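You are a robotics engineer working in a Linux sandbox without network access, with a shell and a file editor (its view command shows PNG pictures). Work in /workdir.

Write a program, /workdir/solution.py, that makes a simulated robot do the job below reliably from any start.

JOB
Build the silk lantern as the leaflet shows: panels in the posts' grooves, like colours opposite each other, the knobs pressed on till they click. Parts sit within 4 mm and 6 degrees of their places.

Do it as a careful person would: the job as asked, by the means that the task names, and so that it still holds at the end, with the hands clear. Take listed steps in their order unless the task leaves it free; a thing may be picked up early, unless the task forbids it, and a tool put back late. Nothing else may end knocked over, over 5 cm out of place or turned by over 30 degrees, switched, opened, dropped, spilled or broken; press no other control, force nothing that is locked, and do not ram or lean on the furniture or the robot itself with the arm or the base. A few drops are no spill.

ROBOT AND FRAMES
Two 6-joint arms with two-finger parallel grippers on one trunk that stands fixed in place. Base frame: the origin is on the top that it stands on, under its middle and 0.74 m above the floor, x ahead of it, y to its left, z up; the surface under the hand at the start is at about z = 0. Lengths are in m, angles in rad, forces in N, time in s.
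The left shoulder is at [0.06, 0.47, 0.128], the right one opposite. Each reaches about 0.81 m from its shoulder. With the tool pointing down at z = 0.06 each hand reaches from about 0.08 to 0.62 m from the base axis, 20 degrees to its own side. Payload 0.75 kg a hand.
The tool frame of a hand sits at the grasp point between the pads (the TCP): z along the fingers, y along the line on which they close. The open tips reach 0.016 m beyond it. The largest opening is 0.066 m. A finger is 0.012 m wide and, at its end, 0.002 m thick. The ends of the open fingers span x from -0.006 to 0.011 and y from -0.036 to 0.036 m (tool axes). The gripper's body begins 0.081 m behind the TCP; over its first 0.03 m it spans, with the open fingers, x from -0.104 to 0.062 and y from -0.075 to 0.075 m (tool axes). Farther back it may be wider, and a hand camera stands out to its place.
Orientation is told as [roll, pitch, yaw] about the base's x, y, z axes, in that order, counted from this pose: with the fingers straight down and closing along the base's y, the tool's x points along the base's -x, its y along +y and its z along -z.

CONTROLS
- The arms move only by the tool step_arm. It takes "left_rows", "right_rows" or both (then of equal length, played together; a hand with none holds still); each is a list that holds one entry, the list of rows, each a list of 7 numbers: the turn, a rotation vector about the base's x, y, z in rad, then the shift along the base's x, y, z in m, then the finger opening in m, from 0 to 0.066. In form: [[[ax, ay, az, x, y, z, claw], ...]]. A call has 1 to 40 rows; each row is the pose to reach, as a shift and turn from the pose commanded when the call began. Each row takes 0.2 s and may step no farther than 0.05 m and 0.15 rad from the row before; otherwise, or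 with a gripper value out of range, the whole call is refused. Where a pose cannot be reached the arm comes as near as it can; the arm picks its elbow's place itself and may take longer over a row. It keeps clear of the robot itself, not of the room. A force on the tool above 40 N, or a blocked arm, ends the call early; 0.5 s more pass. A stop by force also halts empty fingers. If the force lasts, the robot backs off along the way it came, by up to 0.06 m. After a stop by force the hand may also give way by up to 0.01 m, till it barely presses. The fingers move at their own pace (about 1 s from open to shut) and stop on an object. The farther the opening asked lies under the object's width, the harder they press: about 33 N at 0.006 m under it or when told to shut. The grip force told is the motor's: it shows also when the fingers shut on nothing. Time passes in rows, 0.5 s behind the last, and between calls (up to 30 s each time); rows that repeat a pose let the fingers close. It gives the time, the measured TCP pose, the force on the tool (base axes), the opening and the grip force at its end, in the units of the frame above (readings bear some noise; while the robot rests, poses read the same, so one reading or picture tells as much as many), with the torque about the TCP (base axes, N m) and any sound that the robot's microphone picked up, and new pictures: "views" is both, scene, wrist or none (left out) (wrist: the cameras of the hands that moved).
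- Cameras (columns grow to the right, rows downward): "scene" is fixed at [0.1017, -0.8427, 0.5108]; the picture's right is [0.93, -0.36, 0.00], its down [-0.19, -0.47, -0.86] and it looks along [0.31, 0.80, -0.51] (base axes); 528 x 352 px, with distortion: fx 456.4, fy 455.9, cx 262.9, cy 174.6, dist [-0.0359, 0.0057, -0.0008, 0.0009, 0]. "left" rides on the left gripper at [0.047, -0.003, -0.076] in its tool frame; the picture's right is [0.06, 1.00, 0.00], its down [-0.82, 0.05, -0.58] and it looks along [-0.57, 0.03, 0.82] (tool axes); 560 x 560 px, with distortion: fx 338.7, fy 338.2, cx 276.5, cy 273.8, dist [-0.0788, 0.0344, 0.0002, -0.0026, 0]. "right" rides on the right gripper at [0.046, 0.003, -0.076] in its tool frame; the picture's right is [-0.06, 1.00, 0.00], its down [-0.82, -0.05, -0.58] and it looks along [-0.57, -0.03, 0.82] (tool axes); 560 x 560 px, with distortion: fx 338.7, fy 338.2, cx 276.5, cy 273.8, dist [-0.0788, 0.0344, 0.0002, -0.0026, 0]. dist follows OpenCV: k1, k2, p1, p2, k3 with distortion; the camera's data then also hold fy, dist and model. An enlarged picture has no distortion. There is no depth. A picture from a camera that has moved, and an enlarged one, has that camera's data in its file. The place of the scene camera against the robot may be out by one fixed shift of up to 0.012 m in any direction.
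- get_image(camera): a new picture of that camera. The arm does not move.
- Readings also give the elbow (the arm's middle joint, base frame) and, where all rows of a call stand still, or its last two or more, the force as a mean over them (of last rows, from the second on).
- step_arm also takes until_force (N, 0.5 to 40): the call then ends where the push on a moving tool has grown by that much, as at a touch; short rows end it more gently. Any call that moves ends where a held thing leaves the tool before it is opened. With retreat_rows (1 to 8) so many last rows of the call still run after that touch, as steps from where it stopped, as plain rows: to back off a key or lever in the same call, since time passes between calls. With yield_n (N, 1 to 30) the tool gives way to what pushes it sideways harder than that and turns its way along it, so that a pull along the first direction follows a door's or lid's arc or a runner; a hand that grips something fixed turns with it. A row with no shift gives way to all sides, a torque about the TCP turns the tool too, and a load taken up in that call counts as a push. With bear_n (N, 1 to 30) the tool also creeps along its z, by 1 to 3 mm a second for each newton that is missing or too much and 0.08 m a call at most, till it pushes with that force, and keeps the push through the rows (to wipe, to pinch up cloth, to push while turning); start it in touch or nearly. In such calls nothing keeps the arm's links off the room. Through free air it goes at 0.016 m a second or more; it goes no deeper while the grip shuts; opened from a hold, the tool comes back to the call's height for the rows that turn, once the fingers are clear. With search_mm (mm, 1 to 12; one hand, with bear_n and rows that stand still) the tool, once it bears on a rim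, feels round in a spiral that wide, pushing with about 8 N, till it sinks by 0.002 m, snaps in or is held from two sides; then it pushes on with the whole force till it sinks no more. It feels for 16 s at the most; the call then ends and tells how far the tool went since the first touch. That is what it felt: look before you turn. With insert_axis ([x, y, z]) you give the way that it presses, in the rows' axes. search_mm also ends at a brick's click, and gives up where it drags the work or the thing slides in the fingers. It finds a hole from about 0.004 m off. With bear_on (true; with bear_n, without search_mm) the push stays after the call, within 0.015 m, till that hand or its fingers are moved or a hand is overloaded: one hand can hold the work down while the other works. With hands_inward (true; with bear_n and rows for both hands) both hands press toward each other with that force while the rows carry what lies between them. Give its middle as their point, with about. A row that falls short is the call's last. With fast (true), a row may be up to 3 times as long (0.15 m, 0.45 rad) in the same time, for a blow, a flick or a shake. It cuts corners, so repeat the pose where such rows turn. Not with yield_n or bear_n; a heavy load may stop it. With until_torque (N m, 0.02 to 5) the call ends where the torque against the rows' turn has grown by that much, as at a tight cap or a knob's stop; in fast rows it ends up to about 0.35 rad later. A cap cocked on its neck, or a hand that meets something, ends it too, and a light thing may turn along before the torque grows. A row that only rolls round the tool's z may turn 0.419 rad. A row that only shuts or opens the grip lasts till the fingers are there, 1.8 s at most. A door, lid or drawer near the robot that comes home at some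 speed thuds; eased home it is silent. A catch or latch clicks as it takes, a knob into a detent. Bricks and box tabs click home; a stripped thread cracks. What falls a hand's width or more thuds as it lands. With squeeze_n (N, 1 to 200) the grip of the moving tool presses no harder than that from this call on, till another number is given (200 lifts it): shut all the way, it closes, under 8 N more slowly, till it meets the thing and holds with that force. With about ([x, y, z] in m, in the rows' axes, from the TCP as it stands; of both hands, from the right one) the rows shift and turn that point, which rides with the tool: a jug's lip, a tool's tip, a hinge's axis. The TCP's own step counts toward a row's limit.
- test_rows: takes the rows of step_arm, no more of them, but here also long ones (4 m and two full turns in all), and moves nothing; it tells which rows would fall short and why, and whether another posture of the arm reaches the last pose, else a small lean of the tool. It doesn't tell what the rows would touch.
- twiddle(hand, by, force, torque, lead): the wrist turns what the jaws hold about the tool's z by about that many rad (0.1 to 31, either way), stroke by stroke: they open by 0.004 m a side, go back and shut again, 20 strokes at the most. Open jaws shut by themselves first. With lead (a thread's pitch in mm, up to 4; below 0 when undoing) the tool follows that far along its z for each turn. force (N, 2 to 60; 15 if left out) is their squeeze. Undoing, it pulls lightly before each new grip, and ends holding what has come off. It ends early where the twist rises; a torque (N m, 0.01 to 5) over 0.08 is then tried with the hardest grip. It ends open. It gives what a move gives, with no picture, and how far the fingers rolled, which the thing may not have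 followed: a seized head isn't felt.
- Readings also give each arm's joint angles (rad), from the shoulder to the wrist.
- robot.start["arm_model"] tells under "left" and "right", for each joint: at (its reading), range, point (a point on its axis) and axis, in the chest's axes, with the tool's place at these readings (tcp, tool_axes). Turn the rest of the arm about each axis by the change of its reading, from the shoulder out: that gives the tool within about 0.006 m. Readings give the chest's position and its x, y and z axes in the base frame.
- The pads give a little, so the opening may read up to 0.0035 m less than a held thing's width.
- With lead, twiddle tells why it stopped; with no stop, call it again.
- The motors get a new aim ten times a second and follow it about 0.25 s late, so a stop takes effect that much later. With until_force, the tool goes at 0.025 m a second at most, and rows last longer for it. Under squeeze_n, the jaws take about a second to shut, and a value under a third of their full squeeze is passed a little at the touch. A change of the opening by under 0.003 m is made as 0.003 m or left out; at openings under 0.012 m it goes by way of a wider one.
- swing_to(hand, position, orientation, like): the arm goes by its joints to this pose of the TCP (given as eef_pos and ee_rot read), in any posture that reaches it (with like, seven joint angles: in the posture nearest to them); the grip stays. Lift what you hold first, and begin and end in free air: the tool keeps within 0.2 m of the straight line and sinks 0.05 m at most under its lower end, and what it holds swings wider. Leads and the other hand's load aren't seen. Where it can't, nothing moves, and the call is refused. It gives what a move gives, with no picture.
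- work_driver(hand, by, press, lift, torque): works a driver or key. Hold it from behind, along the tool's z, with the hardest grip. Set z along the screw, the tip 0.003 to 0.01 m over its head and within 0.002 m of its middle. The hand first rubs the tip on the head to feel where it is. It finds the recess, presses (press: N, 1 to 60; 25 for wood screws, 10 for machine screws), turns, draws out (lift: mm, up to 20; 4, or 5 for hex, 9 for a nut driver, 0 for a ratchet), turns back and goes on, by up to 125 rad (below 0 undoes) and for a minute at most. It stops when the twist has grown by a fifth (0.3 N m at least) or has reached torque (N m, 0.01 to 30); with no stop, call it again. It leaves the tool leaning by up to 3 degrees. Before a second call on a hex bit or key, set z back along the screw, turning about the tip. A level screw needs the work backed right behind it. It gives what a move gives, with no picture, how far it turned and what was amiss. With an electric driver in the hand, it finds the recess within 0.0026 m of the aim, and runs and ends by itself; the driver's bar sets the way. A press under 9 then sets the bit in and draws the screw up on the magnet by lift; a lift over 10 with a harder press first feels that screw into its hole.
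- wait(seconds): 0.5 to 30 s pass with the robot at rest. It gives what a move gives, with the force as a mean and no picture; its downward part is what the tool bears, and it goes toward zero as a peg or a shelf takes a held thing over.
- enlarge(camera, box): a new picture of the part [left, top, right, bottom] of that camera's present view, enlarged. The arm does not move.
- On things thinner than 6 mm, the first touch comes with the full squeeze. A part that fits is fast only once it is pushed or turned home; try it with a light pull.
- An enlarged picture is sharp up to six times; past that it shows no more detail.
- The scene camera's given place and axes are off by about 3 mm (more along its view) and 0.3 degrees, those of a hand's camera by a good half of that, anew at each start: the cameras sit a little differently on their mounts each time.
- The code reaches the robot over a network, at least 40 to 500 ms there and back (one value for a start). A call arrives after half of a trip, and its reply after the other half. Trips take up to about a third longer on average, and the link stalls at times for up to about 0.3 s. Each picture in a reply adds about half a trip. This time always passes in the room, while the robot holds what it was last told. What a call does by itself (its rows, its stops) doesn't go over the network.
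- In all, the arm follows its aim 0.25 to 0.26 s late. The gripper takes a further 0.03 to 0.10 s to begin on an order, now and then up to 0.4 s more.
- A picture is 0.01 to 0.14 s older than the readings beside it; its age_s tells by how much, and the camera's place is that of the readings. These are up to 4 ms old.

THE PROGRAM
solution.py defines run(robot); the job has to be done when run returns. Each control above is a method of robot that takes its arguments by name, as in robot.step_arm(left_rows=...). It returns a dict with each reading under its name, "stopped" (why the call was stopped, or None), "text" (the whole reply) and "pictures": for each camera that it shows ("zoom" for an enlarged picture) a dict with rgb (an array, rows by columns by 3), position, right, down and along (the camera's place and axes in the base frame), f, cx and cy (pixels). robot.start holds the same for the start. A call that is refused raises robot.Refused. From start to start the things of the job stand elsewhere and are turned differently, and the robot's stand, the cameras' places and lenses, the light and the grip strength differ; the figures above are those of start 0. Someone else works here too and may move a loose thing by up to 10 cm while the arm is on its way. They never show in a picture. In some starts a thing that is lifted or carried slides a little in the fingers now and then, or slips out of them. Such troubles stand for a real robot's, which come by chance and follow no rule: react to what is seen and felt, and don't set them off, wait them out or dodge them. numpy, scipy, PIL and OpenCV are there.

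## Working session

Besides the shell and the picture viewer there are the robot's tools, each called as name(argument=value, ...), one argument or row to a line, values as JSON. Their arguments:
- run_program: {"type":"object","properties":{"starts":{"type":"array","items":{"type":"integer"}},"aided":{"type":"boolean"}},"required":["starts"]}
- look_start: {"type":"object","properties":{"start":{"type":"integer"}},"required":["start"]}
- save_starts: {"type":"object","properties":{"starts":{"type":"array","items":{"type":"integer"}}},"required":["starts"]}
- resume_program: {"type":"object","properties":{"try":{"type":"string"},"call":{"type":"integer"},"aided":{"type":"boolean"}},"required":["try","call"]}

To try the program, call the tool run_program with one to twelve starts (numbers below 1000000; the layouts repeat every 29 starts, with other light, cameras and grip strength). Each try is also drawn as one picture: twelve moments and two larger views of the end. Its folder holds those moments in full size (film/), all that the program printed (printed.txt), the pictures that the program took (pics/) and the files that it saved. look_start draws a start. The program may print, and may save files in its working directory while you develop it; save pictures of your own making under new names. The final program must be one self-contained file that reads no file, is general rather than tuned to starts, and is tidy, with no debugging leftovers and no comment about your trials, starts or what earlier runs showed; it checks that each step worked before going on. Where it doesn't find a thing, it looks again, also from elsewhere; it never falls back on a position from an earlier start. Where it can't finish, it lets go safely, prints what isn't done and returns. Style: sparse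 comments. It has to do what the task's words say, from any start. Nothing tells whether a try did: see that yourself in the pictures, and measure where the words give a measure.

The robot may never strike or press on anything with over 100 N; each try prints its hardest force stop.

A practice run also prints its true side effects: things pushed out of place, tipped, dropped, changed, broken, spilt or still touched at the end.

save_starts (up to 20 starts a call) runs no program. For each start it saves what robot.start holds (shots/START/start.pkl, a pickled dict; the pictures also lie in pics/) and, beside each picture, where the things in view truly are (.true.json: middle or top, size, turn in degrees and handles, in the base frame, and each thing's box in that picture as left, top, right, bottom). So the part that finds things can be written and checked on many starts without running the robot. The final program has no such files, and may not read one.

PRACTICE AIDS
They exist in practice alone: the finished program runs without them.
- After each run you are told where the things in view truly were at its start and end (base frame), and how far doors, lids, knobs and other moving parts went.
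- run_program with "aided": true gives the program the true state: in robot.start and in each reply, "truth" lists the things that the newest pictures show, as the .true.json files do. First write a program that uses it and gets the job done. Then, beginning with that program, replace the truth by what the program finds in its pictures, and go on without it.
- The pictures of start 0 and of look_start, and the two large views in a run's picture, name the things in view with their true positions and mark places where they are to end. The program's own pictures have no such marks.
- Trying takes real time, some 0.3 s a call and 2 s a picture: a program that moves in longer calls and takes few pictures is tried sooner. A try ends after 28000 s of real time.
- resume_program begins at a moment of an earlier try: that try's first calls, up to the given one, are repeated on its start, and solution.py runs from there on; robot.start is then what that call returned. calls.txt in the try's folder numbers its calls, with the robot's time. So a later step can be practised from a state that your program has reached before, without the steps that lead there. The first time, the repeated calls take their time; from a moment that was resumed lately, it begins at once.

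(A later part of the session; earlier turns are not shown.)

```bash
cd /workdir && sed -n 331,620p src/p6_job.py; cat scen.py; cat devlog.py; cat ex2.py; cat a10.py
```

```text
    def push(self, part, push):
        arm = push.arm
        push.frames[0] = self.hover(arm, part, push.start(), SPREAD) @ push.frames[0]
        floor = self.touch_down(arm, push.start())
        arm.follow([arm.tool.joints_for(shifted(F @ push.hand, floor)) for F in push.between(6)], 0.005, learn=0)
        arm.straight(push.frames[-1] @ pose(-X * 6 * MM) @ push.hand, 0.004, learn=0)
        arm.rise(0.05, 0.008)
        self.world.place(part, None, push.frames[-1] @ inv(push.frames[0]) @ part.pose(), ON_TABLE)

    def scoop(self, part, scoop):
        arm, helper = scoop.arm, scoop.helper
        if helper:
            moved = self.hover(helper, part, scoop.stop, Scoop.OPEN)
            scoop.frame, stop = moved @ scoop.frame, moved @ scoop.stop
            helper.straight(shifted(stop, self.touch_down(helper, stop) - Z * MM), 0.002, learn=0)
        scoop.frame = self.hover(arm, part, scoop.start(), Scoop.OPEN) @ scoop.frame
        inside = inv(scoop.frame) @ part.pose()
        scoop.frame = shifted(scoop.frame, self.touch_down(arm, scoop.start()))
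        tools = [blend(scoop.start(), scoop.tools()[0], t) for t in (0.2, 0.6)] + scoop.tools(6)
        arm.follow([arm.tool.joints_for(T) for T in tools], 0.004, learn=0)
        arm.look()  # dev
        arm.grip(0.0, KINDS['panel'].squeeze)
        say('note', 'scooped', arm.opening / MM)
        if 1.5 * MM < arm.opening < 9 * MM:
            self.world.place(part, None, scoop.tilted(scoop.rise + 9) @ inside, np.zeros(6))
            self.hold(arm, part, inv(part.pose()) @ arm.pose())
        else:
            arm.grip(Scoop.OPEN)
        if helper:
            helper.straight(helper.pose() @ pose(-Z * 0.03), 0.008)
            helper.rise(0.04)
        arm.straight(shifted(arm.pose(), Z * 0.07 - scoop.frame[:3, 0] * 0.008), 0.006)

    def rescue(self, part):
        """Gets a fallen panel into either hand."""
        arms = self.left, self.right
        walls = [body for body in self.world.bodies() if body is self.base or body.shape.stuff[0] == PINE]
        for _ in range(8):
            for arm in arms:
                self.park(arm)
            hold, level = rim_hold(arms, part, part.pose()), flat_pose(part.pose())
            if hold:
                arm, G = hold
                say('note', 'rim', arm.side, G[:3, 3] / MM, G[:3, 2])
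                self.take(arm, part, G, False)
                arm.rise(max(0.06, 0.04 - apply(part.pose(), part.shape.cloud)[:, 2].min()), 0.006)
                return
            scoop = best_scoop(arms, part, level, walls)
            if scoop:
                say('note', 'scoop', scoop.arm.side, bool(scoop.helper), scoop.frame[:2, 3] / MM, scoop.frame[:2, 0], scoop.side, scoop.way)
                self.scoop(part, scoop)
                if scoop.arm.held:
                    return self.park(scoop.helper) if scoop.helper else None
            else:
                push = next_push(arms, part, level, walls) or next_push(arms, part, level, walls, self.all('knob') + self.all('frame'))
                if not push:
                    break
                say('note', 'push', push.arm.side, push.frames[0][:2, 3] / MM, push.frames[-1][:2, 3] / MM)
                self.push(part, push)
            self.seek(part, [(None, part.T)])
        raise Trouble('cannot get hold of the fallen panel')

    # ------------------------------------------------------------ fetching

    def face(self, arm, giver, part):
        """Measures a panel in the other hand by a look at its face."""
        middle, way = apply(part.pose(), part.shape.middle), part.pose()[:3, 1]
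        view = self.peek(arm, middle, 0.25, way * np.sign(way @ (middle - arm.chain.shoulder - 0.3 * Z)), 60 * DEG, [part])
        if view:
            self.track([view], [part], [SLID * k for k in (1, 3, 6)], giver.pads(), 1.65)

    def hand_over(self, giver, taker, part, wanted):
        """One hand holds a panel out, and the other takes it by one of the wanted grasps. Gives that one, or None."""
        self.park(taker)
        meet = meeting(giver, taker, part, wanted)
        if not meet:
            return None
        own, q, G = meet
        say('pass', giver.side, giver.tool.pose_at(q)[:3, 3], own[:3, 2], own[:3, 3], tilt_of(giver.tool.pose_at(q) @ inv(own)) / DEG)
        if not giver.held:
            self.pick(giver, part, own)
        giver.travel(q)
        self.world.doubt(part, SLID * 2, giver.pads())
        if self.setbacks:
            self.face(taker, giver, part)
        self.take(taker, part, G, False)
        giver.held = None
        giver.grip(KINDS['panel'].open)
        giver.straight(giver.pose() @ pose(-Z * 0.06))
        self.park(giver)
        return G

    def pick_for(self, part, seats, limit=np.inf):
        """Picks a resting part up with the right hand, if it can then be seated. Gives (grasp, seat, turn), or None."""
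        plan = None if self.holder(part) else best_plan(self.right, part, seats, limit)
        if plan:
            self.pick(self.right, part, plan[0])
        return plan

    def fetch_panel(self, part, seats):
        """Gets a panel's top into the right hand, passing it from hand to hand where needed."""
        left, right = self.left, self.right
        if not self.holder(part) and not part.parent:
            self.rescue(part)
        plan = self.pick_for(part, seats, AWKWARD)
        if plan:
            return plan
        options = list(plans(right, part, seats))
        tops, sides = [G for G, *_ in options], [G for G, _ in side_grasps() if abs(G[0, 2]) > 0.8]
        for _ in range(4):
            if not right.held:
                taken = self.hand_over(left, right, part, tops)
                plan = next((option for option in options if option[0] is taken), None) or self.pick_for(part, seats)
                if plan:
                    break
            useful = [side for top in tops for side in sides if apart(left, side, top)]
            if (left.held or self.hand_over(right, left, part, useful[:8]) is None) \
                    and (right.held or self.hand_over(left, right, part, sides) is None):
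                break
        return plan

    def fetch(self, part, seats):
        """Gets a part into the right hand. Gives (grasp, seat, turn)."""
        if part.name == 'panel':
            plan = self.fetch_panel(part, seats)
        else:
            if (self.holder(part) or part.name != 'frame' and tilt_of(part.pose()) > 10 * DEG) and not self.stand_up(part):
                raise Trouble('cannot stand the %s up' % part.name)
            if part.shape is self.shapes['plain post']:
                turn, = self.find_grooves(part, [pose()])
                self.world.place(part, None, part.pose() @ turn, ON_TABLE)
                part.shape = self.shapes['post']
            plan = self.pick_for(part, seats, AWKWARD)
            if not plan:
                self.set_aside(part)
                plan = self.pick_for(part, seats)
        if not plan:
            raise Trouble('cannot get the ' + part.name)
        return plan

    # ------------------------------------------------------------ the steps

    def make_room(self):
        """Draws the base nearer if a side is out of reach, and moves what the lantern would put out of reach."""
        for _ in range(2):
            if hardest_panel(self.right, self.seats, np.zeros(3)) > 0.7:
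                self.draw_base()
        for part in self.all('knob') + self.all('frame'):
            with self.foresight() as reach:
                easy = reach.can_take(part, part.pose(), AWKWARD)
            if not easy:
                self.set_aside(part)

    def draw_base(self):
        """Pulls the base along by the shut fingertips in its hollow."""
        arm, base = self.right, self.base
        others = self.world.things(but=[base])
        toward = unit((arm.chain.shoulder - base.pose()[:3, 3]) * (1, 1, 0))
        shifts = [rot_z(angle * DEG) @ toward * far * MM for angle in range(-60, 61, 15) for far in (15, 25, 35, 45)]
        shifts = [(min(hardest_panel(arm, self.seats, shift), 9) + 10 * norm(shift) - shift @ toward, shift) for shift in shifts
                  if gaps(base.shape, np.array([shifted(base.pose(), shift * t) for t in (0.5, 1)]), others).min() > 0.01]
        if not shifts:
            return
        shift = min(shifts, key=lambda pair: pair[0])[1]
        say('note', 'draw', shift * 1000)
        heading = np.arctan2(-shift[1], -shift[0])
        arm.claw = 0.0
        arm.travel(arm.tool.joints_for(pose(apply(base.pose(), Z * 0.09), rot_z(heading) @ TOOL_DOWN)))
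        self.follow_lantern(arm.look())
        T = pose(apply(base.pose(), Z * (BASE_TOP + 4 * MM)), rot_z(heading) @ TOOL_DOWN)
        arm.straight(T, 0.008)
        arm.straight(shifted(T, shift + unit(shift) * 0.012), 0.004, learn=0)
        arm.straight(shifted(T, shift), 0.004, learn=0)
        arm.rise(0.07)
        self.world.place(base, None, shifted(base.pose(), shift), ON_TABLE * 1.5)
        self.follow_lantern(arm.look())

    def open_seats(self, part):
        seats = [seat for seat in self.seats if seat.name == part.name and not seat.part]
        if part.name != 'panel':
            return seats
        return [seat for seat in seats if seat.opposite.part and seat.opposite.part.shape is part.shape] \
            or [seat for seat in seats if not seat.opposite.part]

    def well_held(self, part):
        """Whether a part could be seated as it sits in the hand."""
        if part.name != 'panel':
            return part.shape is not self.shapes['plain post']
        return any(norm(off[:3, 3]) < 0.02 and norm(turn_of(off)) < 0.3 for G, _ in grasps('panel') for off in [part.T @ G])

    def install(self, name, count):
        """Sees to it that this many parts of a kind are in their seats."""
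        arm = self.right
        if sum(part.name == name for part in self.built()) >= count:
            return
        loose = [part for part in self.all(name) if part not in self.built()]
        loose.sort(key=lambda part: (part.parent is not None, norm(part.pose()[:3, 3] - arm.chain.shoulder)))
        part = arm.held or self.left.held or loose[self.setbacks // 3 % len(loose)]
        plan = None
        if arm.held and self.setbacks % 2 and self.well_held(part):
            plan = best_plan(arm, part, self.open_seats(part))
        elif name in ('panel', 'frame') and not self.holder(part):
            self.inspect()
        say('plan', name)
        _, seat, turn = plan or self.fetch(part, self.open_seats(part))
        self.homes[part][1:] = [(self.base, seat.T @ turn)]
        arm.sounds = ''
        self.seat_it(arm, seat, turn)
        clicked = name != 'knob' or self.press(arm)
        self.leave(arm, seat, turn)
        if not (clicked or self.tamp(arm, part)):
            print('No click was heard from a knob.')

    def recover(self):
        """Gets the hands clear, and finds what was lost."""
        for arm in (self.right, self.left):
            arm.note(self.robot.wait(seconds=0.5))
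            arm.check_grip()
            if arm is self.right or not arm.held:
                deep = KINDS[arm.held.name].entry + HOVER - arm.held.pose()[2, 3] if arm.held else 0
                if arm.pose()[2, 3] < 0.27 or deep > 0:
                    arm.rise(max(0.05, deep), 0.008)
        while self.lost:
            thing = self.lost[0]
            if not self.holder(thing):
                self.seek(thing, self.homes.get(thing, [(thing.parent, thing.T)]))
                for seat in self.open_seats(thing):
                    if seat.holds(thing):
                        seat.part = thing
                        if thing.name == 'knob':
                            self.right.sounds = ''
                            self.tamp(self.right, thing)
            self.lost.pop(0)

    def persist(self, step, *arguments):
        """Tries a step until it works."""
        for count in range(8):
            self.setbacks = count
            try:
                if count:
                    self.recover()
                return step(*arguments)
            except Defeat:
                raise
            except (Trouble, self.robot.Refused) as trouble:
                print('Setback:', trouble)
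                say('note', trouble)
                if isinstance(trouble, Astray) and trouble.thing not in self.lost:
                    self.lost.append(trouble.thing)
        raise Trouble('gave up after too many setbacks')

    def build(self):
        self.survey()
        self.seats = lantern_seats(self.base)
        self.persist(self.make_room)
        for name, total in (('candle', 1), ('post', 4), ('panel', 4), ('frame', 1), ('knob', 4)):
            for count in range(1, total + 1):
                self.persist(self.install, name, count)

    def stand_clear(self):
        """Sets down whatever is still held, and parks the arms."""
        for arm in (self.right, self.left):
            with contextlib.suppress(Trouble, self.robot.Refused):
                if arm.held:
                    self.recover()
                    plan = best_plan(arm, arm.held, self.bare_spots(arm.held))
                    if plan:
                        self.set_down(arm, plan[1].T @ plan[2])
                self.park(arm)


def run(robot):
    builder = Builder(robot)
    try:
        builder.build()
    except Trouble as trouble:
        undone = [seat.name for seat in builder.seats if not seat.part] or ['all']
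        print('Stopped: %s. Not in place: %s.' % (trouble, ', '.join(undone)))
    builder.stand_clear()


# ---- dev scenario: lets go of parts in mid carry
_R=np.random.default_rng(); _drop={}
_send=Arm.send
def send(self,commands,**o):
    p=self.held
    if p is not None and _drop.get(p.name,0)>0 and not any(a.held is p for a in (_st['b'].left,_st['b'].right) if a is not self):
        _drop[p.name]-=1
        if _drop[p.name]==0:
            commands=self.spaced(commands); k=_R.integers(1,len(commands)+1)
            _send(self,commands[:k],**o); say('note','DROP',p.name,self.side,p.pose()[:3,3]*1000)
            for c in (min(.066,self.opening+.008),0.): self.note(self.robot.step_arm(**{self.side+'_rows':[[[0,0,0,0,0,0,c]]*3]}))
            self.check_grip(); return _send(self,commands[k:],**o) if k<len(commands) else True
    return _send(self,commands,**o)
Arm.send=send
def build(self):
    _st['b']=self; self.survey(); self.seats=lantern_seats(self.base)
    if SCEN=='A':
        pan=min((s for s in self.seats if s.name=='panel'),key=lambda s:(self.base.pose()@s.T)[0,3]); self.seats=[self.seats[0],*pan.posts,pan]
        _drop.update(candle=2,post=2,panel=2); seq=(('candle',1),('post',2),('panel',1))
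    if SCEN=='P':
        pan=min((s for s in self.seats if s.name=='panel'),key=lambda s:(self.base.pose()@s.T)[0,3]); self.seats=[*pan.posts,pan]
        _drop.update(panel=2); seq=(('post',2),('panel',1))
    if SCEN=='B':
        self.persist(self.make_room); _drop.update(frame=2,knob=2); seq=(('post',4),('frame',1),('knob',1))
    for name,total in seq:
        for count in range(1,total+1):
            try: self.persist(self.install,name,count)
            except Trouble as e:
                say('note','FAILED',name,e); self.lost=[]
                if name!='candle': raise
Builder.build=build
def lay_flat(self):
    L=self.left; part=max(self.all('panel'),key=lambda p:p.pose()[1,3])
    disc=cv2.circle(np.zeros((61,61),np.float32),(30,30),30,1,-1)
    spots=[T for s,T in Plan(self.views,(0.08,-0.2),(0.42,0.24)).search([(TABLE,0.0,disc/disc.sum())],count=8,apart=0.03)]
    own=grasp((-27,0,109.5),0 if part.pose()[0,0]>0 else np.pi,-15,11); self.pick(L,part,own)
    best=[]
    for S in spots[:5]:
        for yaw,tip in itertools.product(np.arange(0,360,15)*DEG,(15,25,35)):
            H=S@pose(R=rot_z(yaw))@pose((0,0.055,0.008),rot_x(tip*DEG)); st=L.strain(H@own)
            if st<6 and L.clearance([L.tool.joints_for(H@own)],floor=-0.01)[0]>0.008: best.append((st+(S is not spots[0]),H,S@pose(R=rot_z(yaw))))
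    _,H,S=min(best,key=lambda b:b[0]); L.travel(L.tool.joints_for(H@own)); self.let_go(L); L.straight(L.pose()@pose(-Z*0.03)); L.rise(0.08)
    self.world.place(part,None,S@LYING['panel'],ON_TABLE); self.seek(part,[]); return part
def buildF(self):
    _st['b']=self; self.survey(); self.seats=lantern_seats(self.base); part=lay_flat(self); self.setbacks=1
    plan=self.fetch_panel(part,self.open_seats(part)); say('note','GOT'); self.right.look()
if SCEN=='F': Builder.build=buildF


import pickle as _pk, traceback as _tb, time as _time, resource as _rs
_st={}
def _f(x):
    if isinstance(x,(float,np.floating)): return '%.2f'%x
    if isinstance(x,(list,tuple,np.ndarray)): return '['+' '.join(_f(y) for y in x)+']'
    return str(x)
def say(*a):
    r=_st.get('r'); print('%d t%.0f '%(r.n,r.clock)+' '.join(_f(x) for x in a),file=r.txt,flush=True) if r else print(*map(_f,a))
class Log:
    def __init__(s,robot):
        s.r=robot; s.start=robot.start; s.Refused=robot.Refused; s.clock=0; s.n=-1
        s.txt=open('say.txt','w'); s.out=open('log.pkl','wb'); s.add(('start',{},robot.start))
    def add(s,x): s.n+=1; _pk.dump(x,s.out); s.out.flush()
    def __getattr__(s,n):
        f=getattr(s.r,n)
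        def g(**kw):
            try: r=f(**kw)
            except s.Refused as e: say('REFUSED',n,str(e)[:200]); s.add((n,kw,{'refused':str(e)})); raise
            s.clock=r.get('clock',s.clock); k=dict(r); k['pictures']={c:dict(p,rgb=cv2.imencode('.png',np.ascontiguousarray(p['rgb']))[1]) for c,p in r.get('pictures',{}).items()}
            s.add((n,kw,k))
            if r.get('stopped') or r.get('heard') or 'out of reach' in r.get('text',''): say('!!',n,r.get('stopped'),r.get('heard'),'OUT OF REACH' if 'out of reach' in r['text'] else '')
            return r
        return g
_run=run
def run(robot):
    r=_st['r']=Log(robot); t0=_time.process_time()
    try: _run(r)
    except Exception: say(_tb.format_exc()); print(_tb.format_exc()[-600:])
    say('cpu',_time.process_time()-t0,_rs.getrusage(0).ru_maxrss//1024)
def exp(b):
    part=[p for p in b.all('panel') if not p.parent][0]; b.setbacks=1
    plan=b.fetch_panel(part,b.open_seats(part)); say('note','GOT'); b.right.look()
# offline: random flat panels; which have a plan to a wall
exec(open('t2.py').read())
import collections
tot=collections.Counter(); ims=[]
def fail(p):
    im=np.full((330,250,3),255,np.uint8)
    for b in p.world.bodies():
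        if b.shape.stuff[0]!=BLACK:
            h=cv2.convexHull((apply(b.pose(),b.shape.cloud)[:,:2]*(400,-400)+(0,110)).astype(np.int32)); cv2.polylines(im,[h],True,(255,0,0) if b is p else (0,0,0))
    ims.append(im)
mode=sys.argv[1]
for s in map(int,sys.argv[2:]):
    RNG=np.random.default_rng(s); PR=np.random.default_rng(s)
    class R: start=start_of(s)
    S=Builder(R); w=S.world; B=truth_world(w,s); del w.keep_out['unseen']; w.keep_out['back']=leaflet_shape(),pose((.57,-.19,0))
    for a in (S.left,S.right): a.stand_at(a.chain.solve(pose(a.chain.shoulder+(.24,0,.17),TOOL_DOWN)),.06)
    for n,b in B.items(): b.name=n.rstrip('0123456789')
    S.parts=list(B.values()); base=S.base=S.all('base')[0]; seats=S.seats=lantern_seats(base); out=[]
    for seat in seats[:5]:
        p=[b for b in B.values() if b.name==seat.name and b not in [x.part for x in seats]][0]; seat.part=p; p.T=seat.pose()
    for b in S.all("panel"): b.shape=S.shapes[b.shape.stuff[-1]]
    if 'f' in mode:
        for b in S.all('frame'): b.shape=None
    if 'k' in mode:
        for b in S.all('knob'): b.shape=None
    walls=[b for b in w.bodies() if b.name in ('base','rack','holder') or b.shape.stuff[0]==PINE]
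    for p in sorted(S.all('panel'),key=lambda p:norm(p.T[:3,3]-S.right.chain.shoulder)):
        others=w.things(but=[p]); t1=time.time()
        while True:
            c=PR.uniform((.17,-.25,0),(.45,.15,0)); T=pose(c,rot_z(PR.uniform(0,7)))@LYING['panel']
            if gaps(p.shape,T[None],others)[0]>.002: break
        p.parent,p.T=None,T; tag='(%.2f %.2f)'%tuple(c[:2]); arms=(S.left,S.right)
        for n in range(5):
            level=flat_pose(p.T); sc=best_scoop(arms,p,level,walls)
            if sc: tag+=' '+sc.arm.side[0].upper()+('h' if sc.helper else 'w'); break
            P=next_push(arms,p,level,walls)
            if not P: tag+='XX'; fail(p); break
            tag+=P.arm.side[0]
            p.T=P.frames[-1]@inv(P.frames[0])@p.T
        tot['XX' if 'XX' in tag else '~' if '~' in tag else 'ok']+=1
        out.append(tag+' %.0fs'%(time.time()-t1)); seat=S.open_seats(p)[0]; seat.part=p; p.T=seat.pose()
    print(s,' | '.join(out),flush=True)
print(tot)
if ims: mont(ims[:12],'v/a.png',6)
```

```bash
cd /workdir && sed -n 1,330p src/p2_vision.py
```

```text
# ---------------------------------------------------------------- the estimate

class Node:
    """A frame whose pose in its parent is being estimated."""

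    def __init__(self, world, name, parent, T, sigma=(), shape=None):
        self.world, self.name, self.parent, self.T, self.shape = world, name, parent, T, shape
        self.part = world.grow(sigma)
        world.nodes.append(self)

    def local(self):
        return self.T

    def pose(self):
        return self.local() if self.parent is None else self.parent.pose() @ self.local()

    def own_twists(self):
        return adjoint(self.pose())

    def twists(self, size):
        J = np.zeros((6, size)) if self.parent is None else self.parent.twists(size)
        if self.part.stop > self.part.start:
            J[:, self.part] = self.own_twists()
        return J

    def nudge(self, d):
        self.T = self.T @ pose(d[3:], rot_of(d[:3]))

    def level(self, up=Z):
        """A frame at the middle of the shape with its z along up, as a pose in this node."""
        return pose(self.shape.middle, self.pose()[:3, :3].T @ rot_of(unit(np.cross(Z, up)) * np.arccos(up[2])))

    def within(self, other):
        return self is other or (self.parent is not None and self.parent.within(other))


class ToolNode(Node):
    """The true tool: joint offsets, sag under gravity and loose play on top of the readings."""

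    OFFSET = np.array([1.2, 1.0, 1.0, 2.6, 2.0, 2.4]) * DEG
    SAG = np.array([0.8, 0.8, 0.8, 1.0]) * DEG
    PLAY = np.array([0.06, 0.05, 0.06, 0.12, 0.12, 0.12]) * DEG

    def __init__(self, world, name, parent, chain, q):
        super().__init__(world, name, parent, np.zeros(16), np.r_[self.OFFSET, self.SAG, self.PLAY])
        self.chain, self.q = chain, q

    def loads(self, q):
        """The weight that joints 1 to 4 bear, about 1 at most."""
        T, axes, points = self.chain.links(q)
        masses = np.array([(points[1] + points[2]) / 2, (points[2] + points[3]) / 2, points[3] + 0.09 * T[:3, 2]])
        arms = masses[None] - points[1:5, None]
        moments = axes[1:5, None, 1] * arms[..., 0] - axes[1:5, None, 0] * arms[..., 1]
        return (moments * [[0.8, 1.0, 1.2], [0, 2.2, 2.6], [0, 0, 11], [0, 0, 11]]).sum(1)

    def terms(self, q):
        return np.c_[np.eye(6), np.eye(6)[:, 1:5] * self.loads(q), np.eye(6)]

    def true_joints(self, q):
        return q + self.terms(q) @ self.T

    def local(self):
        return self.chain.forward(self.true_joints(self.q))

    def own_twists(self):
        _, axes, points = self.chain.links(self.true_joints(self.q))
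        return adjoint(self.parent.pose()) @ np.r_[axes.T, np.cross(points, axes).T] @ self.terms(self.q)

    def nudge(self, d):
        self.T = self.T + d

    def pose_at(self, q):
        return self.parent.pose() @ self.chain.forward(self.true_joints(q))

    def joints_for(self, T, margin=None):
        """The readings at which the tool truly has this pose."""
        true = self.chain.solve(inv(self.parent.pose()) @ T)
        q = true - self.terms(true) @ self.T
        q = true - self.terms(q) @ self.T
        fits = margin is None or (self.chain.room(q) >= margin and true[2] > self.chain.bend + 0.1)
        return q if fits else None


class World:
    def __init__(self):
        self.nodes, self.P, self.keep_out = [], np.zeros((0, 0)), {}

    def grow(self, sigma):
        n = len(self.P)
        self.P = np.pad(self.P, (0, len(sigma)))
        self.P[n:, n:] = np.diag(np.square(sigma))
        return slice(n, len(self.P))

    def place(self, node, parent, T, sigma):
        """Starts afresh with a node at the pose T in this parent."""
        node.parent, node.T = parent, T
        self.P[node.part] = self.P[:, node.part] = 0
        self.P[node.part, node.part] = np.diag(np.square(sigma))

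    def doubt(self, node, sigma, about=None):
        """Widens a node's uncertainty; about is the frame of sigma, as a pose in the node."""
        A = np.eye(6) if about is None else adjoint(about)
        self.P[node.part, node.part] += A @ np.diag(np.square(sigma)) @ A.T

    def joints_moved(self, tool, q):
        keep = np.exp(-(np.abs(q - tool.q) / 0.08 + norm(q - tool.q) / 0.3) ** 2)
        play = slice(tool.part.stop - 6, tool.part.stop)
        self.P[play] *= keep[:, None]
        self.P[:, play] *= keep
        self.P[play, play] += np.diag((1 - keep ** 2) * tool.PLAY ** 2)
        tool.T = np.r_[tool.T[:-6], tool.T[-6:] * keep]
        tool.q = q

    def nudge(self, d):
        for node in self.nodes:
            if d[node.part].any():
                node.nudge(d[node.part])

    def update(self, H, miss, sigma):
        gain = np.linalg.solve(H @ self.P @ H.T + np.diag(np.square(sigma)), H @ self.P).T
        self.nudge(gain @ miss)
        self.P = self.P - gain @ H @ self.P

    def snapshot(self):
        return self.P.copy(), [(node, node.parent, node.T, node.shape) for node in self.nodes]

    def restore(self, saved):
        self.P[:len(saved[0]), :len(saved[0])] = saved[0]
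        for node, node.parent, node.T, node.shape in saved[1]:
            pass

    def relative(self, node, to):
        """How the state moves a node as seen from another, in that one's axes."""
        return adjoint(inv(to.pose())) @ (node.twists(len(self.P)) - to.twists(len(self.P)))

    def bodies(self):
        return [node for node in self.nodes if node.shape is not None]

    def things(self, but=()):
        """The (shape, pose) of what is not the robot."""
        return [(body.shape, body.pose()) for body in self.bodies() if body.shape.stuff[0] != BLACK and body not in but]


# ---------------------------------------------------------------- pictures

# Lightness, redness and yellowness of log colours, against the table top.
TONE = np.array([[1 / 3, 1 / 3, 1 / 3], [2.5, -2.5, 0], [0, 1.5, -1.5]])
LOOKS = np.array([[0, 0, 0], [-0.65, 0.2, -0.1], [-0.5, 0.3, 1.0], [0.15, -0.2, -0.17], [-0.2, 0.5, 0.7],
                  [-0.35, 0.76, -0.48], [-0.55, -1.25, -0.28], [-1.2, -0.28, -0.3], [0, 0, 0], [-0.4, 0, -0.4], [0, 0, 0]])


def above(value, limit, soft):
    return np.clip((value - limit) / (2 * soft) + 0.5, 0, 1)


def likeness(tones, stuff):
    light, red, yellow = np.moveaxis(tones, -1, 0)
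    rosy = red - yellow
    if stuff in (TABLE, PINE):
        return above(0.13, np.abs(rosy), 0.04) * above(yellow, -0.1, 0.04) * above(0.3, yellow, 0.1)
    if stuff == WOOD:
        return above(rosy, 0.12, 0.05) * above(0.75, rosy, 0.1) * above(-0.03, light, 0.05)
    if stuff in (BRASS, FLAME):
        return above(yellow, 0.35, 0.15) * above(0.1, rosy, 0.1) * above(red, -0.5, 0.1)
    if stuff in (WAX, PAPER):
        return above(-0.09, yellow, 0.04) * above(light, -0.3, 0.15) * above(0.16, np.abs(rosy), 0.05)
    if stuff == SILK:
        return np.maximum(likeness(tones, PINK), likeness(tones, TEAL))
    if stuff == PINK:
        return above(rosy, 0.75, 0.15) * above(-0.1, yellow, 0.1)
    if stuff == TEAL:
        return above(-0.6, red, 0.15) * above(0.1, yellow, 0.1)
    return above(-0.5, light, 0.15) * above(0.14, rosy, 0.05) * above(-0.12, yellow, 0.05)


class View:
    def __init__(self, picture, camera):
        self.camera, self.rgb = camera, np.ascontiguousarray(picture['rgb'])
        self.f = np.array([picture['f'], picture.get('fy', picture['f'])], float)
        self.c = np.array([picture['cx'], picture['cy']], float)
        self.k = np.array(picture.get('dist', np.zeros(5)), float)
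        self.size = np.array(self.rgb.shape[1::-1])
        self.grid = np.stack(np.meshgrid(*(np.arange(2, n, 4) for n in self.size)), -1)
        self.slopes, self.maps = {}, {}
        self.q = camera.parent.q
        self.tones = np.log(self.rgb + np.float32(10)) @ TONE.T.astype(np.float32)

    def pose(self):
        return self.camera.parent.pose_at(self.q) @ self.camera.T

    def hide(self, hidden):
        """Leaves out of searches the pixels where these bodies show."""
        numbers = [number for number, body in enumerate(self.bodies) if body in hidden]
        self.open = cv2.resize(np.float32(~np.isin(self.who, numbers)), tuple(self.size))

    def balance(self, world):
        """Notes which body should show where, and takes the table's colour as zero."""
        rays, self.bodies, T = self.rays(self.grid.reshape(-1, 2)), world.bodies(), self.pose()
        depth, who, _ = cast(self.bodies, T, rays, -1.5 * MM)
        self.who = who.reshape(self.grid.shape[:2])
        self.hide([b for b in self.bodies if b.shape.stuff[0] == BLACK or b.within(self.camera.parent)])
        x, y, _ = apply(T, rays * depth[:, None]).T
        tones = self.tones[2::4, 2::4].reshape(-1, 3)[(who < 0) & (x > 0.1) & (x < 0.52) & (np.abs(y + 0.17) < 0.38)]
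        known = self.camera.table
        if len(known) >= 3:
            tones = tones[norm(tones[:, 1:] - np.median(known, 0)[1:]) < 0.15]
        if len(tones) > 400:
            middle = np.median(tones, 0)
            middle = np.median(tones[np.argsort(norm(tones - middle))[:len(tones) * 2 // 3]], 0)
            known.append(middle)
        self.tones = self.tones - np.float32(known[-1] if known else np.median(self.tones, (0, 1)))
        return self

    def shows(self, stuff, pixels):
        """How much these pixels look like a material."""
        if stuff not in self.maps:
            self.maps[stuff] = np.uint8(255 * likeness(cv2.GaussianBlur(self.tones, (0, 0), 0.8), stuff))
        return pick_up(self.maps[stuff], pixels) / np.float32(255)

    def distort(self, xy):
        x, y, k = xy[..., 0], xy[..., 1], self.k
        r2 = x * x + y * y
        g = 1 + k[0] * r2 + k[1] * r2 * r2
        return np.stack([x * g + 2 * k[2] * x * y + k[3] * (r2 + 2 * x * x),
                         y * g + k[2] * (r2 + 2 * y * y) + 2 * k[3] * x * y], -1)

    def pixels(self, points):
        """From points in the camera's axes."""
        return self.distort(np.clip(points[..., :2] / np.maximum(points[..., 2:], 1e-3), -3, 3)) * self.f + self.c

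    def rays(self, pixels):
        xy = seen = (np.asarray(pixels, float) - self.c) / self.f
        for _ in range(5):
            xy = xy + seen - self.distort(xy)
        return np.concatenate([xy, np.ones_like(xy[..., :1])], -1)

    def inside(self, pixels, margin=4):
        return ((pixels >= margin) & (pixels <= self.size - 1 - margin)).all(-1)

    def slope(self, blur):
        if blur not in self.slopes:
            tones = cv2.GaussianBlur(self.tones, (0, 0), blur)
            self.slopes[blur] = [cv2.Sobel(tones, cv2.CV_32F, *d, scale=blur * 2.5 / 8) for d in ((1, 0), (0, 1))]
        return self.slopes[blur]


def pick_up(image, pixels):
    pixels = pixels.astype(np.float32)
    return cv2.remap(image, pixels[..., 0], pixels[..., 1], cv2.INTER_LINEAR, borderMode=cv2.BORDER_REPLICATE)


def cast(bodies, camera_pose, rays, shrink=0.0):
    """Depth, body number and material that each ray meets first; the table's number is -1."""
    down = -(rays @ camera_pose[2, :3])
    depth = np.where(down > 1e-3, (camera_pose[2, 3] + 2 * MM) / np.maximum(down, 1e-3), 9.0)
    who, stuff = np.full(len(rays), -1), np.full(len(rays), TABLE)
    along = unit(rays)
    for number, body in enumerate(bodies):
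        T, shape = inv(body.pose()) @ camera_pose, body.shape
        middle = (shape.middle - T[:3, 3]) @ T[:3, :3]
        near = np.flatnonzero(middle @ middle - np.maximum(along @ middle, 0) ** 2 < shape.radius ** 2)
        if not len(near):
            continue
        out = shape.planes[..., :3] @ T[:3, 3] + shape.planes[..., 3] + shrink
        rate = (rays[near] @ T[:3, :3].T @ shape.planes[..., :3].reshape(-1, 3).T).reshape(-1, *out.shape) + 1e-12
        t = -out / rate
        enter, leave = np.where(rate < 0, t, -9).max(2), np.where(rate > 0, t, 9).min(2)
        enter = np.where((enter < leave) & (enter > 0.02), enter, 9)
        hit = enter.min(1) < depth[near]
        depth[near[hit]], who[near[hit]] = enter.min(1)[hit], number
        stuff[near[hit]] = shape.stuff[enter.argmin(1)[hit]]
    return depth, who, stuff


def segments(shape, T):
    """The shape's edges and outlines for a pose T in the camera, with a group number for each."""
    rows, groups = [shape.edges], [np.arange(len(shape.edges))]
    for points, slack in shape.rounds:
        seen = apply(T, points)
        if seen[:, 2].min() > 0.01:
            hull = points[cv2.convexHull((seen[:, :2] / seen[:, 2:]).astype(np.float32), returnPoints=False)[:, 0]]
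            rows.append(np.c_[hull, np.roll(hull, -1, 0), np.tile([0, 0, 0, slack, 0, 1], (len(hull), 1))])
            run = (np.roll(hull, -1, 0) - hull) @ T[:2, :3].T
            groups.append(sum(map(len, groups)) + ((np.arctan2(run[:, 1], run[:, 0]) + np.pi) // 1.6).astype(int))
    return np.concatenate(rows), np.concatenate(groups)


class Marks:
    """Points on the edges of one body that a view should show."""

    def __init__(self, world, view, body, gap=5.0, clear=3.0):
        self.view, self.body = view, body
        camera = view.camera.pose()
        T = inv(camera) @ body.pose()
        rows, groups = segments(body.shape, T)
        a, b = apply(T, rows[:, :3]), apply(T, rows[:, 3:6])
        length = np.minimum(norm(view.pixels(a) - view.pixels(b)), 2000) / gap
        ends = np.cumsum(length)
        at = np.arange(0.5, ends[-1] if len(ends) else 0)
        e = np.searchsorted(ends, at)
        t = 1 - (ends[e] - at) / length[e]
        za, zb = np.maximum(a[e, 2], 0.01), np.maximum(b[e, 2], 0.01)
        t = t * za / (t * za + (1 - t) * zb)
        rows, groups = rows[e], groups[e]
        points = rows[:, :3] + t[:, None] * (rows[:, 3:6] - rows[:, :3])
        seen = apply(T, points)
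        pixels = view.pixels(seen)
        keep = view.inside(pixels, 5) & (seen[:, 2] > 0.02)
        rows, groups, points, seen, pixels = (v[keep] for v in (rows, groups, points, seen, pixels))
        along = unit(view.pixels(seen + 0.1 * MM * unit(rows[:, 3:6] - rows[:, :3]) @ T[:3, :3].T) - pixels)
        normal = along[:, ::-1] * (-1, 1)

        bodies = world.bodies()
        me = bodies.index(body)
        depth = seen[:, 2]
        free = cast(bodies, camera, seen / depth[:, None], 0.25 * MM)[0] > depth - 1.2 * MM
        sides = np.concatenate([pixels - clear * normal, pixels + clear * normal])
        far, who, stuff = (v.reshape(2, -1) for v in cast(bodies, camera, view.rays(sides)))
        free &= ~((who != me) & (far < depth - 3 * MM)).any(0) & (who == me).any(0)
        free &= (rows[:, 10] == 0) | ((who == me).all(0) & (stuff[0] != stuff[1]))
        expect = LOOKS[stuff[1]] - LOOKS[stuff[0]]
        darker = ((view.pixels(seen + 0.1 * MM * rows[:, 6:9] @ T[:3, :3].T) - pixels) * normal).sum(1)
        hinted = (stuff[0] == stuff[1]) & rows[:, 6:9].any(1)
        expect[hinted] = np.outer(-np.sign(darker[hinted]), X)
        self.points, self.normal, self.groups = points[free], normal[free], groups[free]
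        self.expect, self.slack = unit(expect[free]), (rows[:, 9] * view.f[0] / depth)[free]
        self.doubt = np.where(hinted[free], 0, np.where(self.expect.any(1), 0.2, 1))
        self.share = np.bincount(self.groups)[self.groups] * rows[free, 11] if free.any() else np.zeros(0)
```

```bash
cd /workdir && sed -n 331,660p src/p2_vision.py
```

```text
    def __len__(self):
        return len(self.points)

    def project(self):
        """Pixels, and how they move with a twist of the body in the camera's axes."""
        p = apply(inv(self.view.camera.pose()) @ self.body.pose(), self.points)
        x, y, w = p[:, 0] / p[:, 2], p[:, 1] / p[:, 2], 1 / p[:, 2]
        J = np.array([[-x * y, 1 + x * x, -y, w, 0 * w, -x * w], [-1 - y * y, x * y, x, 0 * w, w, -y * w]])
        return self.view.pixels(p), J.transpose(2, 0, 1) * self.view.f[0]

    def strength(self, step, chosen=slice(None)):
        """step holds the change of tone across each mark, marks first."""
        return np.maximum((step * self.expect[chosen, None]).sum(-1), self.doubt[chosen, None] * norm(step))

    def measure(self, reach):
        """Finds the edges that cross each mark's normal within reach (px)."""
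        self.origin = self.project()[0]
        steps = np.arange(-reach - 2, reach + 3)
        line = self.origin[:, None] + steps[:, None] * self.normal[:, None]
        along = self.normal[:, None, ::-1] * (1, -1)
        image = self.view.rgb + np.float32(10)
        colours = sum(pick_up(image, line + o * along) for o in (-2, -0.7, 0.7, 2)) / 4
        level = cv2.GaussianBlur(colours, (9, 1), 2)
        g = self.strength(((colours[:, 2:] - colours[:, :-2]) / level[:, 1:-1]) @ TONE.T)
        before, peak, after = g[:, :-2], g[:, 1:-1], g[:, 2:]
        top = (peak >= before) & (peak > after) & self.view.inside(line[:, 2:-2], 2)
        self.offsets = steps[2:-2] + np.where(top, 0.5 * (before - after) / np.minimum(before - 2 * peak + after, -1e-6), 0)
        self.weights = top * peak ** 3 / (peak ** 3 + 0.11 ** 3) * (0.6 + 0.4 * np.tanh(2 * peak))

    def match(self, width):
        """Each mark's miss and its weight, at this tolerance (px)."""
        pixels, J = self.project()
        miss = self.offsets - ((pixels - self.origin) * self.normal).sum(1)[:, None]
        w = self.weights * np.exp(-0.5 * miss ** 2 / (width ** 2 + self.slack ** 2)[:, None])
        total = w.sum(1)
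        self.quality = w.max(1)
        return (w * miss).sum(1) / (total + 1e-9), total / (total + 0.15), np.einsum('ni,nij->nj', self.normal, J)

    def information(self, width):
        miss, weight, J = self.match(width)
        weight = weight / (0.4 ** 2 + 0.5 * self.share * (0.15 ** 2 + self.slack ** 2))
        return J.T @ (J * weight[:, None]), J.T @ (weight * miss)

    def search(self, cover, rounds=5, count=900):
        """The twist, drawn from the covariance cover, that lays the marks best on the picture's edges."""
        chosen = RNG.choice(len(self), 130, p=self.share ** -0.5 / np.sum(self.share ** -0.5))
        pixels, J = (v[chosen] for v in self.project())
        values, vectors = np.linalg.eigh(cover)
        root = vectors * np.sqrt(np.maximum(values, 0))
        J = J @ root
        scale, axes = np.linalg.eigh(np.einsum('nij,nik->jk', J, J) / len(J))
        scale = np.sqrt(np.maximum(scale, 1e-6))
        normal = self.normal[chosen, None]
        z = RNG.normal(size=(3 * count, 6)) * np.where(scale > 1.5, 1.3, 0)
        z[0] = 0
        for blur in np.array([5.0, 3.0, 3.0, 1.6, 1.6])[-rounds:]:
            at = pixels[:, None] + (J @ axes @ z.T).transpose(0, 2, 1)
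            gx, gy = (pick_up(s, at) for s in self.view.slope(blur))
            across, lengthwise = gx * normal[..., :1] + gy * normal[..., 1:], gx * normal[..., 1:] - gy * normal[..., :1]
            g = np.maximum(self.strength(across, chosen) - 0.7 * norm(lengthwise), 0)
            score = (g / (g + 0.25)).mean(0) - 0.004 * (z ** 2).sum(1)
            best = z[np.argsort(-score)[:count // 20]]
            z = np.repeat(best, 20, 0)
            z[1:] += RNG.normal(size=(len(z) - 1, 6)) * np.minimum(0.5 * blur / scale, 0.6)
        return root @ axes @ best[0]


def fit(world, views, bodies):
    """Fits the bodies to the views. Gives, for each, the share of its marks that lie on edges and their number."""
    size = len(world.P)
    moved, eye = np.zeros(size), np.eye(size)

    def settle(marks, widths, P, moved):
        for width in widths:
            H, g = np.zeros((size, size)), np.zeros(size)
            for m in marks:
                A = world.relative(m.body, m.view.camera)
                h, pull = m.information(width)
                H += A.T @ h @ A
                g += A.T @ pull
            d = np.linalg.solve(eye + P @ H, P @ g - moved)
            world.nudge(d)
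            moved = moved + d
        P = np.linalg.solve(eye + P @ H, P)
        return (P + P.T) / 2, moved

    P = world.P
    for view, body in itertools.product(views, bodies):
        m = Marks(world, view, body)
        if len(m) < 8:
            continue
        A = world.relative(body, view.camera)
        cover, J = A @ P @ A.T, m.project()[1]
        doubt = np.sqrt(np.einsum('nij,jk,nik->', J, cover, J) / len(m))
        d = np.zeros(size)
        if doubt > 2.5:
            d = P @ A.T @ np.linalg.solve(cover + 1e-14 * np.eye(6), m.search(cover, 5 if doubt > 8 else 4))
            world.nudge(d)
            m = Marks(world, view, body)
        if len(m):
            m.measure(8)
            P, d = settle([m], (2.2, 1.6, 1.2, 1.0), P, d)
        moved += d
    for view in views:
        view.slopes.clear()
    marks = [m for m in (Marks(world, view, body) for view in views for body in bodies) if len(m)]
    for m in marks:
        m.measure(5)
    if marks:
        world.P, _ = settle(marks, (1.2, 0.9, 0.7, 0.7), world.P, moved)
    found = {}
    for body in bodies:
        mine = [m for m in marks if m.body is body]
        for m in mine:
            m.match(1.0)
        quality = np.concatenate([m.quality for m in mine] + [[]])
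        found[body] = (float((quality > 0.25).mean()) if len(quality) else 0.0, len(quality))
    return found


def most(values, span):
    return cv2.dilate(values, np.ones((span, 1)))[:, 0]


def end_scores(view, pixels, joint, free):
    """How much each row of a strip of pixels looks like the end of a bar. joint is how far inside it is jointed."""
    s = (np.arange(len(pixels)) - len(pixels) // 2) * MM / 8
    tones = cv2.GaussianBlur(pick_up(view.tones, pixels), (0, 0), 1.5)
    slopes = norm(np.gradient(cv2.blur(tones, (7, 1)), axis=0))
    across, outside = slopes[:, [24, 32, 40]].min(1), np.minimum(most(slopes[:, 3], 7), most(slopes[:, 61], 7))
    along = norm(np.gradient(cv2.blur(tones, (1, 7)), axis=1))
    sides = np.minimum(along[:, 6:18].max(1), along[:, 47:59].max(1))
    middle = median_filter(tones[:, 24:41].mean(1), (25, 1))
    step = np.pad(norm(middle[14:] - middle[:-14]), 7)

    def level(values, at, span=1):
        return np.interp(s + at, s, cv2.blur(values / (values + 0.012), (1, span))[:, 0])

    if not free:
        across = cv2.GaussianBlur(across, (1, 0), 0, sigmaY=3)[:, 0]
    score = level(across, 0) - 0.5 * (s / 0.02) ** 2 + 0.4 * step / (step + 0.2)
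    if joint:
        score += 0.8 * level(most(across, 7), joint) - 0.6 * level(most(across, max(1, int(-8 * joint / MM) - 20)), joint / 2)
    if free:
        score += 0.7 * (level(sides, -2.2 * MM, 24) - level(sides, 2.2 * MM, 24))
        score -= np.interp(s - 8 * MM, s, np.clip(most(step, 101) * 2 - 0.4, 0, 1))
        score -= 0.4 * np.clip(1.5 * outside / (across + 0.005) - 0.5, 0, 1)
    score[(across < np.maximum(most(across, 7), 0.002)) | ~view.inside(pixels[:, 32], 12)] = 0
    return score


def bar_end(views, T, corner, free, trust=0.0):
    """How far a corner of a held panel lies from its place: (the way across the line of sight, how far, how clearly).

    The panel, at T in the camera, shows edge-on, as an even strip that stops at a free corner. A joint lies 9 mm
    inside each top corner. Views from different places differ only in what lies behind.
    """
    ray, outward = corner - inv(T)[:3, 3], np.sign(corner[0]) * X
    way = unit(np.cross(Y, ray))
    way *= np.sign(way @ outward)
    joint = ray - 9 * MM * outward
    joint = joint @ way * norm(ray) / (joint @ unit(ray)) if corner[2] else 0
    s, y = np.arange(-160, 161) * MM / 8, np.arange(-32, 33) * MM / 8
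    points = apply(T, corner + s[:, None, None] * way + y[:, None] * Y)
    scores = np.array([end_scores(view, view.pixels(points), joint, free) for view in views])
    near = np.array([most(score, 5) for score in scores])
    best = (near.mean(0) + trust * np.exp(-(s / 0.6 / MM) ** 4)).argmax()
    return way, s[(scores * (np.abs(s - s[best]) < 0.3 * MM)).argmax(1)].mean(), near[:, best].min()


def colour_match(world, view, body):
    """The share of the body's expected pixels that have its colours, and how many pixels those are."""
    T = view.pose()
    seen = apply(inv(T) @ body.pose(), body.shape.cloud)
    if seen[:, 2].max() < 0.02:
        return 0.0, 0
    pixels = view.pixels(seen[seen[:, 2] > 0.01])
    low, high = np.clip([pixels.min(0), pixels.max(0)], 0, view.size - 1)
    pixels, bodies = RNG.uniform(low, high, (1200, 2)), world.bodies()
    _, who, stuff = cast(bodies, T, view.rays(pixels), 0.25 * MM)
    mine = who == bodies.index(body)
    total = sum(view.shows(s, pixels[None, mine & (stuff == s)]).sum() for s in set(stuff[mine]))
    return total / max(mine.sum(), 1), int(mine.mean() * np.prod(high - low))


# ---------------------------------------------------------------- finding things on the table

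CELL = 2.5 * MM


def pattern(parts, heights, only=None):
    """Level cuts through (shape, pose) parts: where the chief material is (+) and just is not (-)."""
    reach = int((max(norm(apply(T, shape.cloud)[:, :2]).max() for shape, T in parts) + 0.022) / CELL)
    grid = np.stack(np.meshgrid(*[np.arange(-reach, reach + 1) * CELL] * 2), -1)
    cuts = []
    for z in heights:
        points = np.concatenate([grid, np.full((*grid.shape[:2], 1), z)], -1)
        gap = np.concatenate([(apply(inv(T), points) @ shape.planes[..., :3].transpose(0, 2, 1)[:, None]
                               + shape.planes[:, None, None, :, 3]).max(-1) for shape, T in parts])
        stuffs = np.concatenate([shape.stuff for shape, _ in parts])
        gap = {s: gap[stuffs == s].min(0) for s in set(stuffs) if only in (None, s)}
        areas = {s: g < (-1.5 * MM if g.min() < -4 * MM else 1.3 * MM) for s, g in gap.items()}
        stuff, inner = max(areas.items(), key=lambda item: item[1].sum())
        away = cv2.distanceTransform((~inner).astype(np.uint8), cv2.DIST_L2, 5) * CELL
        outer = (away > 7 * MM) & (away < 18 * MM)
        cuts.append((stuff, z, (inner / inner.sum() - outer / outer.sum()).astype(np.float32)))
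    return cuts


class Plan:
    """The views laid over each other on level planes."""

    def __init__(self, views, low=(0.0, -0.66), high=(0.76, 0.32)):
        self.views, self.cuts = views, {}
        self.grid = np.stack(np.meshgrid(*(np.arange(a, b, CELL) for a, b in zip(low, high))), -1).astype(np.float32)
        self.barred = self.grid[..., 1] > 0.25

    def level(self, z):
        return np.concatenate([self.grid, np.full_like(self.grid[..., :1], z)], -1)

    def bar(self, shape, T):
        self.barred |= shape.distance(apply(inv(T), self.level(5 * MM))) < 0

    def cut(self, stuff, z):
        if (stuff, z) not in self.cuts:
            total, count = 0, 0
            for view in self.views:
                seen = apply(inv(view.pose()), self.level(z))
                pixels = view.pixels(seen)
                weight = view.inside(pixels, 2) * (seen[..., 2] > 0.05) * pick_up(view.open, pixels)
                total, count = total + weight * view.shows(stuff, pixels), count + weight
            self.cuts[stuff, z] = (total / np.maximum(count + 0.3 * (len(self.views) > 1), 1)).astype(np.float32)
        return self.cuts[stuff, z]

    def search(self, cuts, yaws=(0.0,), count=6, apart=0.025):
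        """The best places for a pattern, as (score, pose)."""
        scores = np.zeros((len(yaws), *self.grid.shape[:2]), np.float32)
        for stuff, z, kernel in cuts:
            for score, yaw in zip(scores, yaws):
                turn = cv2.getRotationMatrix2D((len(kernel) // 2,) * 2, -yaw / DEG, 1)
                score += cv2.filter2D(self.cut(stuff, z), -1, cv2.warpAffine(kernel, turn, kernel.shape),
                                      borderType=cv2.BORDER_CONSTANT) / len(cuts)
        best, found = np.where(self.barred, -9, scores.max(0)), []
        for _ in range(count):
            i, j = np.unravel_index(best.argmax(), best.shape)
            found.append((float(best[i, j]), pose(np.r_[self.grid[i, j], 0], rot_z(yaws[scores[:, i, j].argmax()]))))
            best[norm(self.grid - self.grid[i, j]) < apart] = -9
        return found


# ---------------------------------------------------------------- finding things that are lost

class Evidence:
    """What some views show that the known bodies do not explain. It tells where a lost shape may lie."""

    def __init__(self, views, known, shape):
        self.shape, self.views, self.seeds = shape, [], []
        self.points, self.layer, stuffs = shape.samples()
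        for view in views:
            T, rays = view.pose(), view.rays(view.grid)
            depth, who, stuff = (v.reshape(view.who.shape) for v in cast(known, T, rays.reshape(-1, 3), -1.5 * MM))
            x, y, z = np.moveaxis(apply(T, rays * depth[..., None]), -1, 0)
            valid = (view.open[2::4, 2::4] > 0.99) & (x > 0) & (x < 0.78) & (y > -0.555) & (y < 0.27) & (z < 0.2) & (stuff != PAPER)
            usual = sum((stuff == s) * view.shows(s, view.grid) for s in np.unique(stuff))
            telling = np.stack([valid & (cv2.dilate(np.uint8(stuff == s), np.ones((3, 3))) == 0) for s in stuffs], -1)
            gain = np.stack([view.shows(s, view.grid) for s in stuffs], -1)
            gain = np.float32(telling * ((gain + (gain * telling).max(-1, keepdims=True)) / 2 - usual[..., None]))
            gains = [cv2.GaussianBlur(gain, (0, 0), blur).reshape(gain.shape) for blur in (1.6, 0.5)]
            self.views.append((view, inv(T), [np.pad(v, ((1, 1), (1, 1), (0, 0))) for v in (*gains, telling, depth[..., None])]))
            hits = np.argwhere((gain > 0.3) & (rays @ T[2, :3] < -0.1)[..., None])
            for i, j, layer in hits[RNG.integers(len(hits), size=3000)] if len(hits) else ():
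                ray = T[:3, :3] @ rays[i, j]
                self.seeds.append((*(T[:3, 3] + ray * (0.19 * RNG.random() ** 2 - T[2, 3]) / ray[2]), layer))

    def tally(self, points, layer, sharp):
        """For each point: how much the views speak for its material there, and how many of them could."""
        total = count = 0
        for view, T, (*gains, telling, depth) in self.views:
            seen = apply(T, points)
            j, i = np.moveaxis(np.clip(view.pixels(seen) / 4 + 1, 0, len(depth) - 1).astype(int), -1, 0)
            shown = (seen[..., 2] > 0.02) & (seen[..., 2] < depth[i, j, 0] + 5 * MM)
            total, count = total + shown * gains[sharp][i, j, layer], count + shown * telling[i, j, layer] * 1.0
        return total, count

    def scores(self, poses, sharp=1):
        total, count = self.tally(self.points @ poses[:, :3, :3].transpose(0, 2, 1) + poses[:, None, :3, 3], self.layer, sharp)
        return total.mean(1) / (count.mean(1) + 0.7)

    def worth(self, view, point):
        """How well a view shows a point."""
        seen = apply(inv(view.pose()), point)
        pixel = view.pixels(seen)
        return view.inside(pixel, 20) * pick_up(view.open, pixel[None, None])[0, 0] * (seen[2] > 0.05) / norm(seen)

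    def search(self, rests=None, swing=np.pi):
        """The likeliest poses: anyhow, or on the table in one of these orientations, turned by up to swing."""
        seeds, n = np.array(self.seeds).reshape(-1, 4), 6000
        if not len(seeds):
            return []
        total, shown = self.tally(seeds[:, :3], seeds[:, 3].astype(int), 0)
        seeds = seeds[np.argsort(-total / (shown + 1))[RNG.integers(len(seeds) // 8 + 1, size=n)]]
        mates = self.points[(RNG.random((n, len(self.layer))) + (self.layer == seeds[:, 3:])).argmax(1)]
        poses, corners = np.tile(np.eye(4), (n, 1, 1)), self.shape.cloud[ConvexHull(self.shape.cloud).vertices]
        turns = Rotation.from_rotvec(np.outer(RNG.uniform(-swing, swing, n), Z)).as_matrix()
        poses[:, :3, :3] = turns @ np.array(rests)[RNG.integers(len(rests), size=n)] if rests else Rotation.from_quat(RNG.normal(size=(n, 4))).as_matrix()
        poses[:, :3, 3] = seeds[:, :3] - (poses[:, :3, :3] @ mates[..., None])[..., 0]

        def judge(poses, sharp):
            lowest = (poses[:, 2, :3] @ corners.T).min(1) + poses[:, 2, 3]
            poses[:, 2, 3] -= lowest if rests else np.minimum(lowest, 0)
            return self.scores(poses, sharp) - (0 if rests else 0.5 * np.maximum(lowest - BASE_TOP, 0))

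        poses = poses[np.argsort(-judge(poses, 0))[:48]]
        for step in np.geomspace(0.014, 0.001, 12):
            moves = RNG.normal(size=(len(poses), 30, 6)) * step * RNG.random((len(poses), 30, 1)) * (np.arange(30) > 0)[:, None]
            turns = moves[..., :3].reshape(-1, 3) * (Z if rests else 1) * min(1.5 / self.shape.radius, 50)
            tried = np.repeat(poses, 30, 0)
            middles = tried[:, :3, :3] @ self.shape.middle + tried[:, :3, 3] + moves[..., 3:].reshape(-1, 3)
            tried[:, :3, :3] = Rotation.from_rotvec(turns).as_matrix() @ tried[:, :3, :3]
            tried[:, :3, 3] = middles - tried[:, :3, :3] @ self.shape.middle
            scores = judge(tried, int(step < 0.005)).reshape(-1, 30)
            order = np.argsort(-scores.max(1))[:max(12, len(poses) - 4)]
            poses = tried[order * 30 + scores.argmax(1)[order]]
        found = []
        for T in poses:
            if all(norm(apply(T, self.points)[:, None] - apply(other, self.points)).min(1).mean() > 0.15 * self.shape.radius for other in found):
                found.append(T)
        return found[:2 if rests else 3]
```

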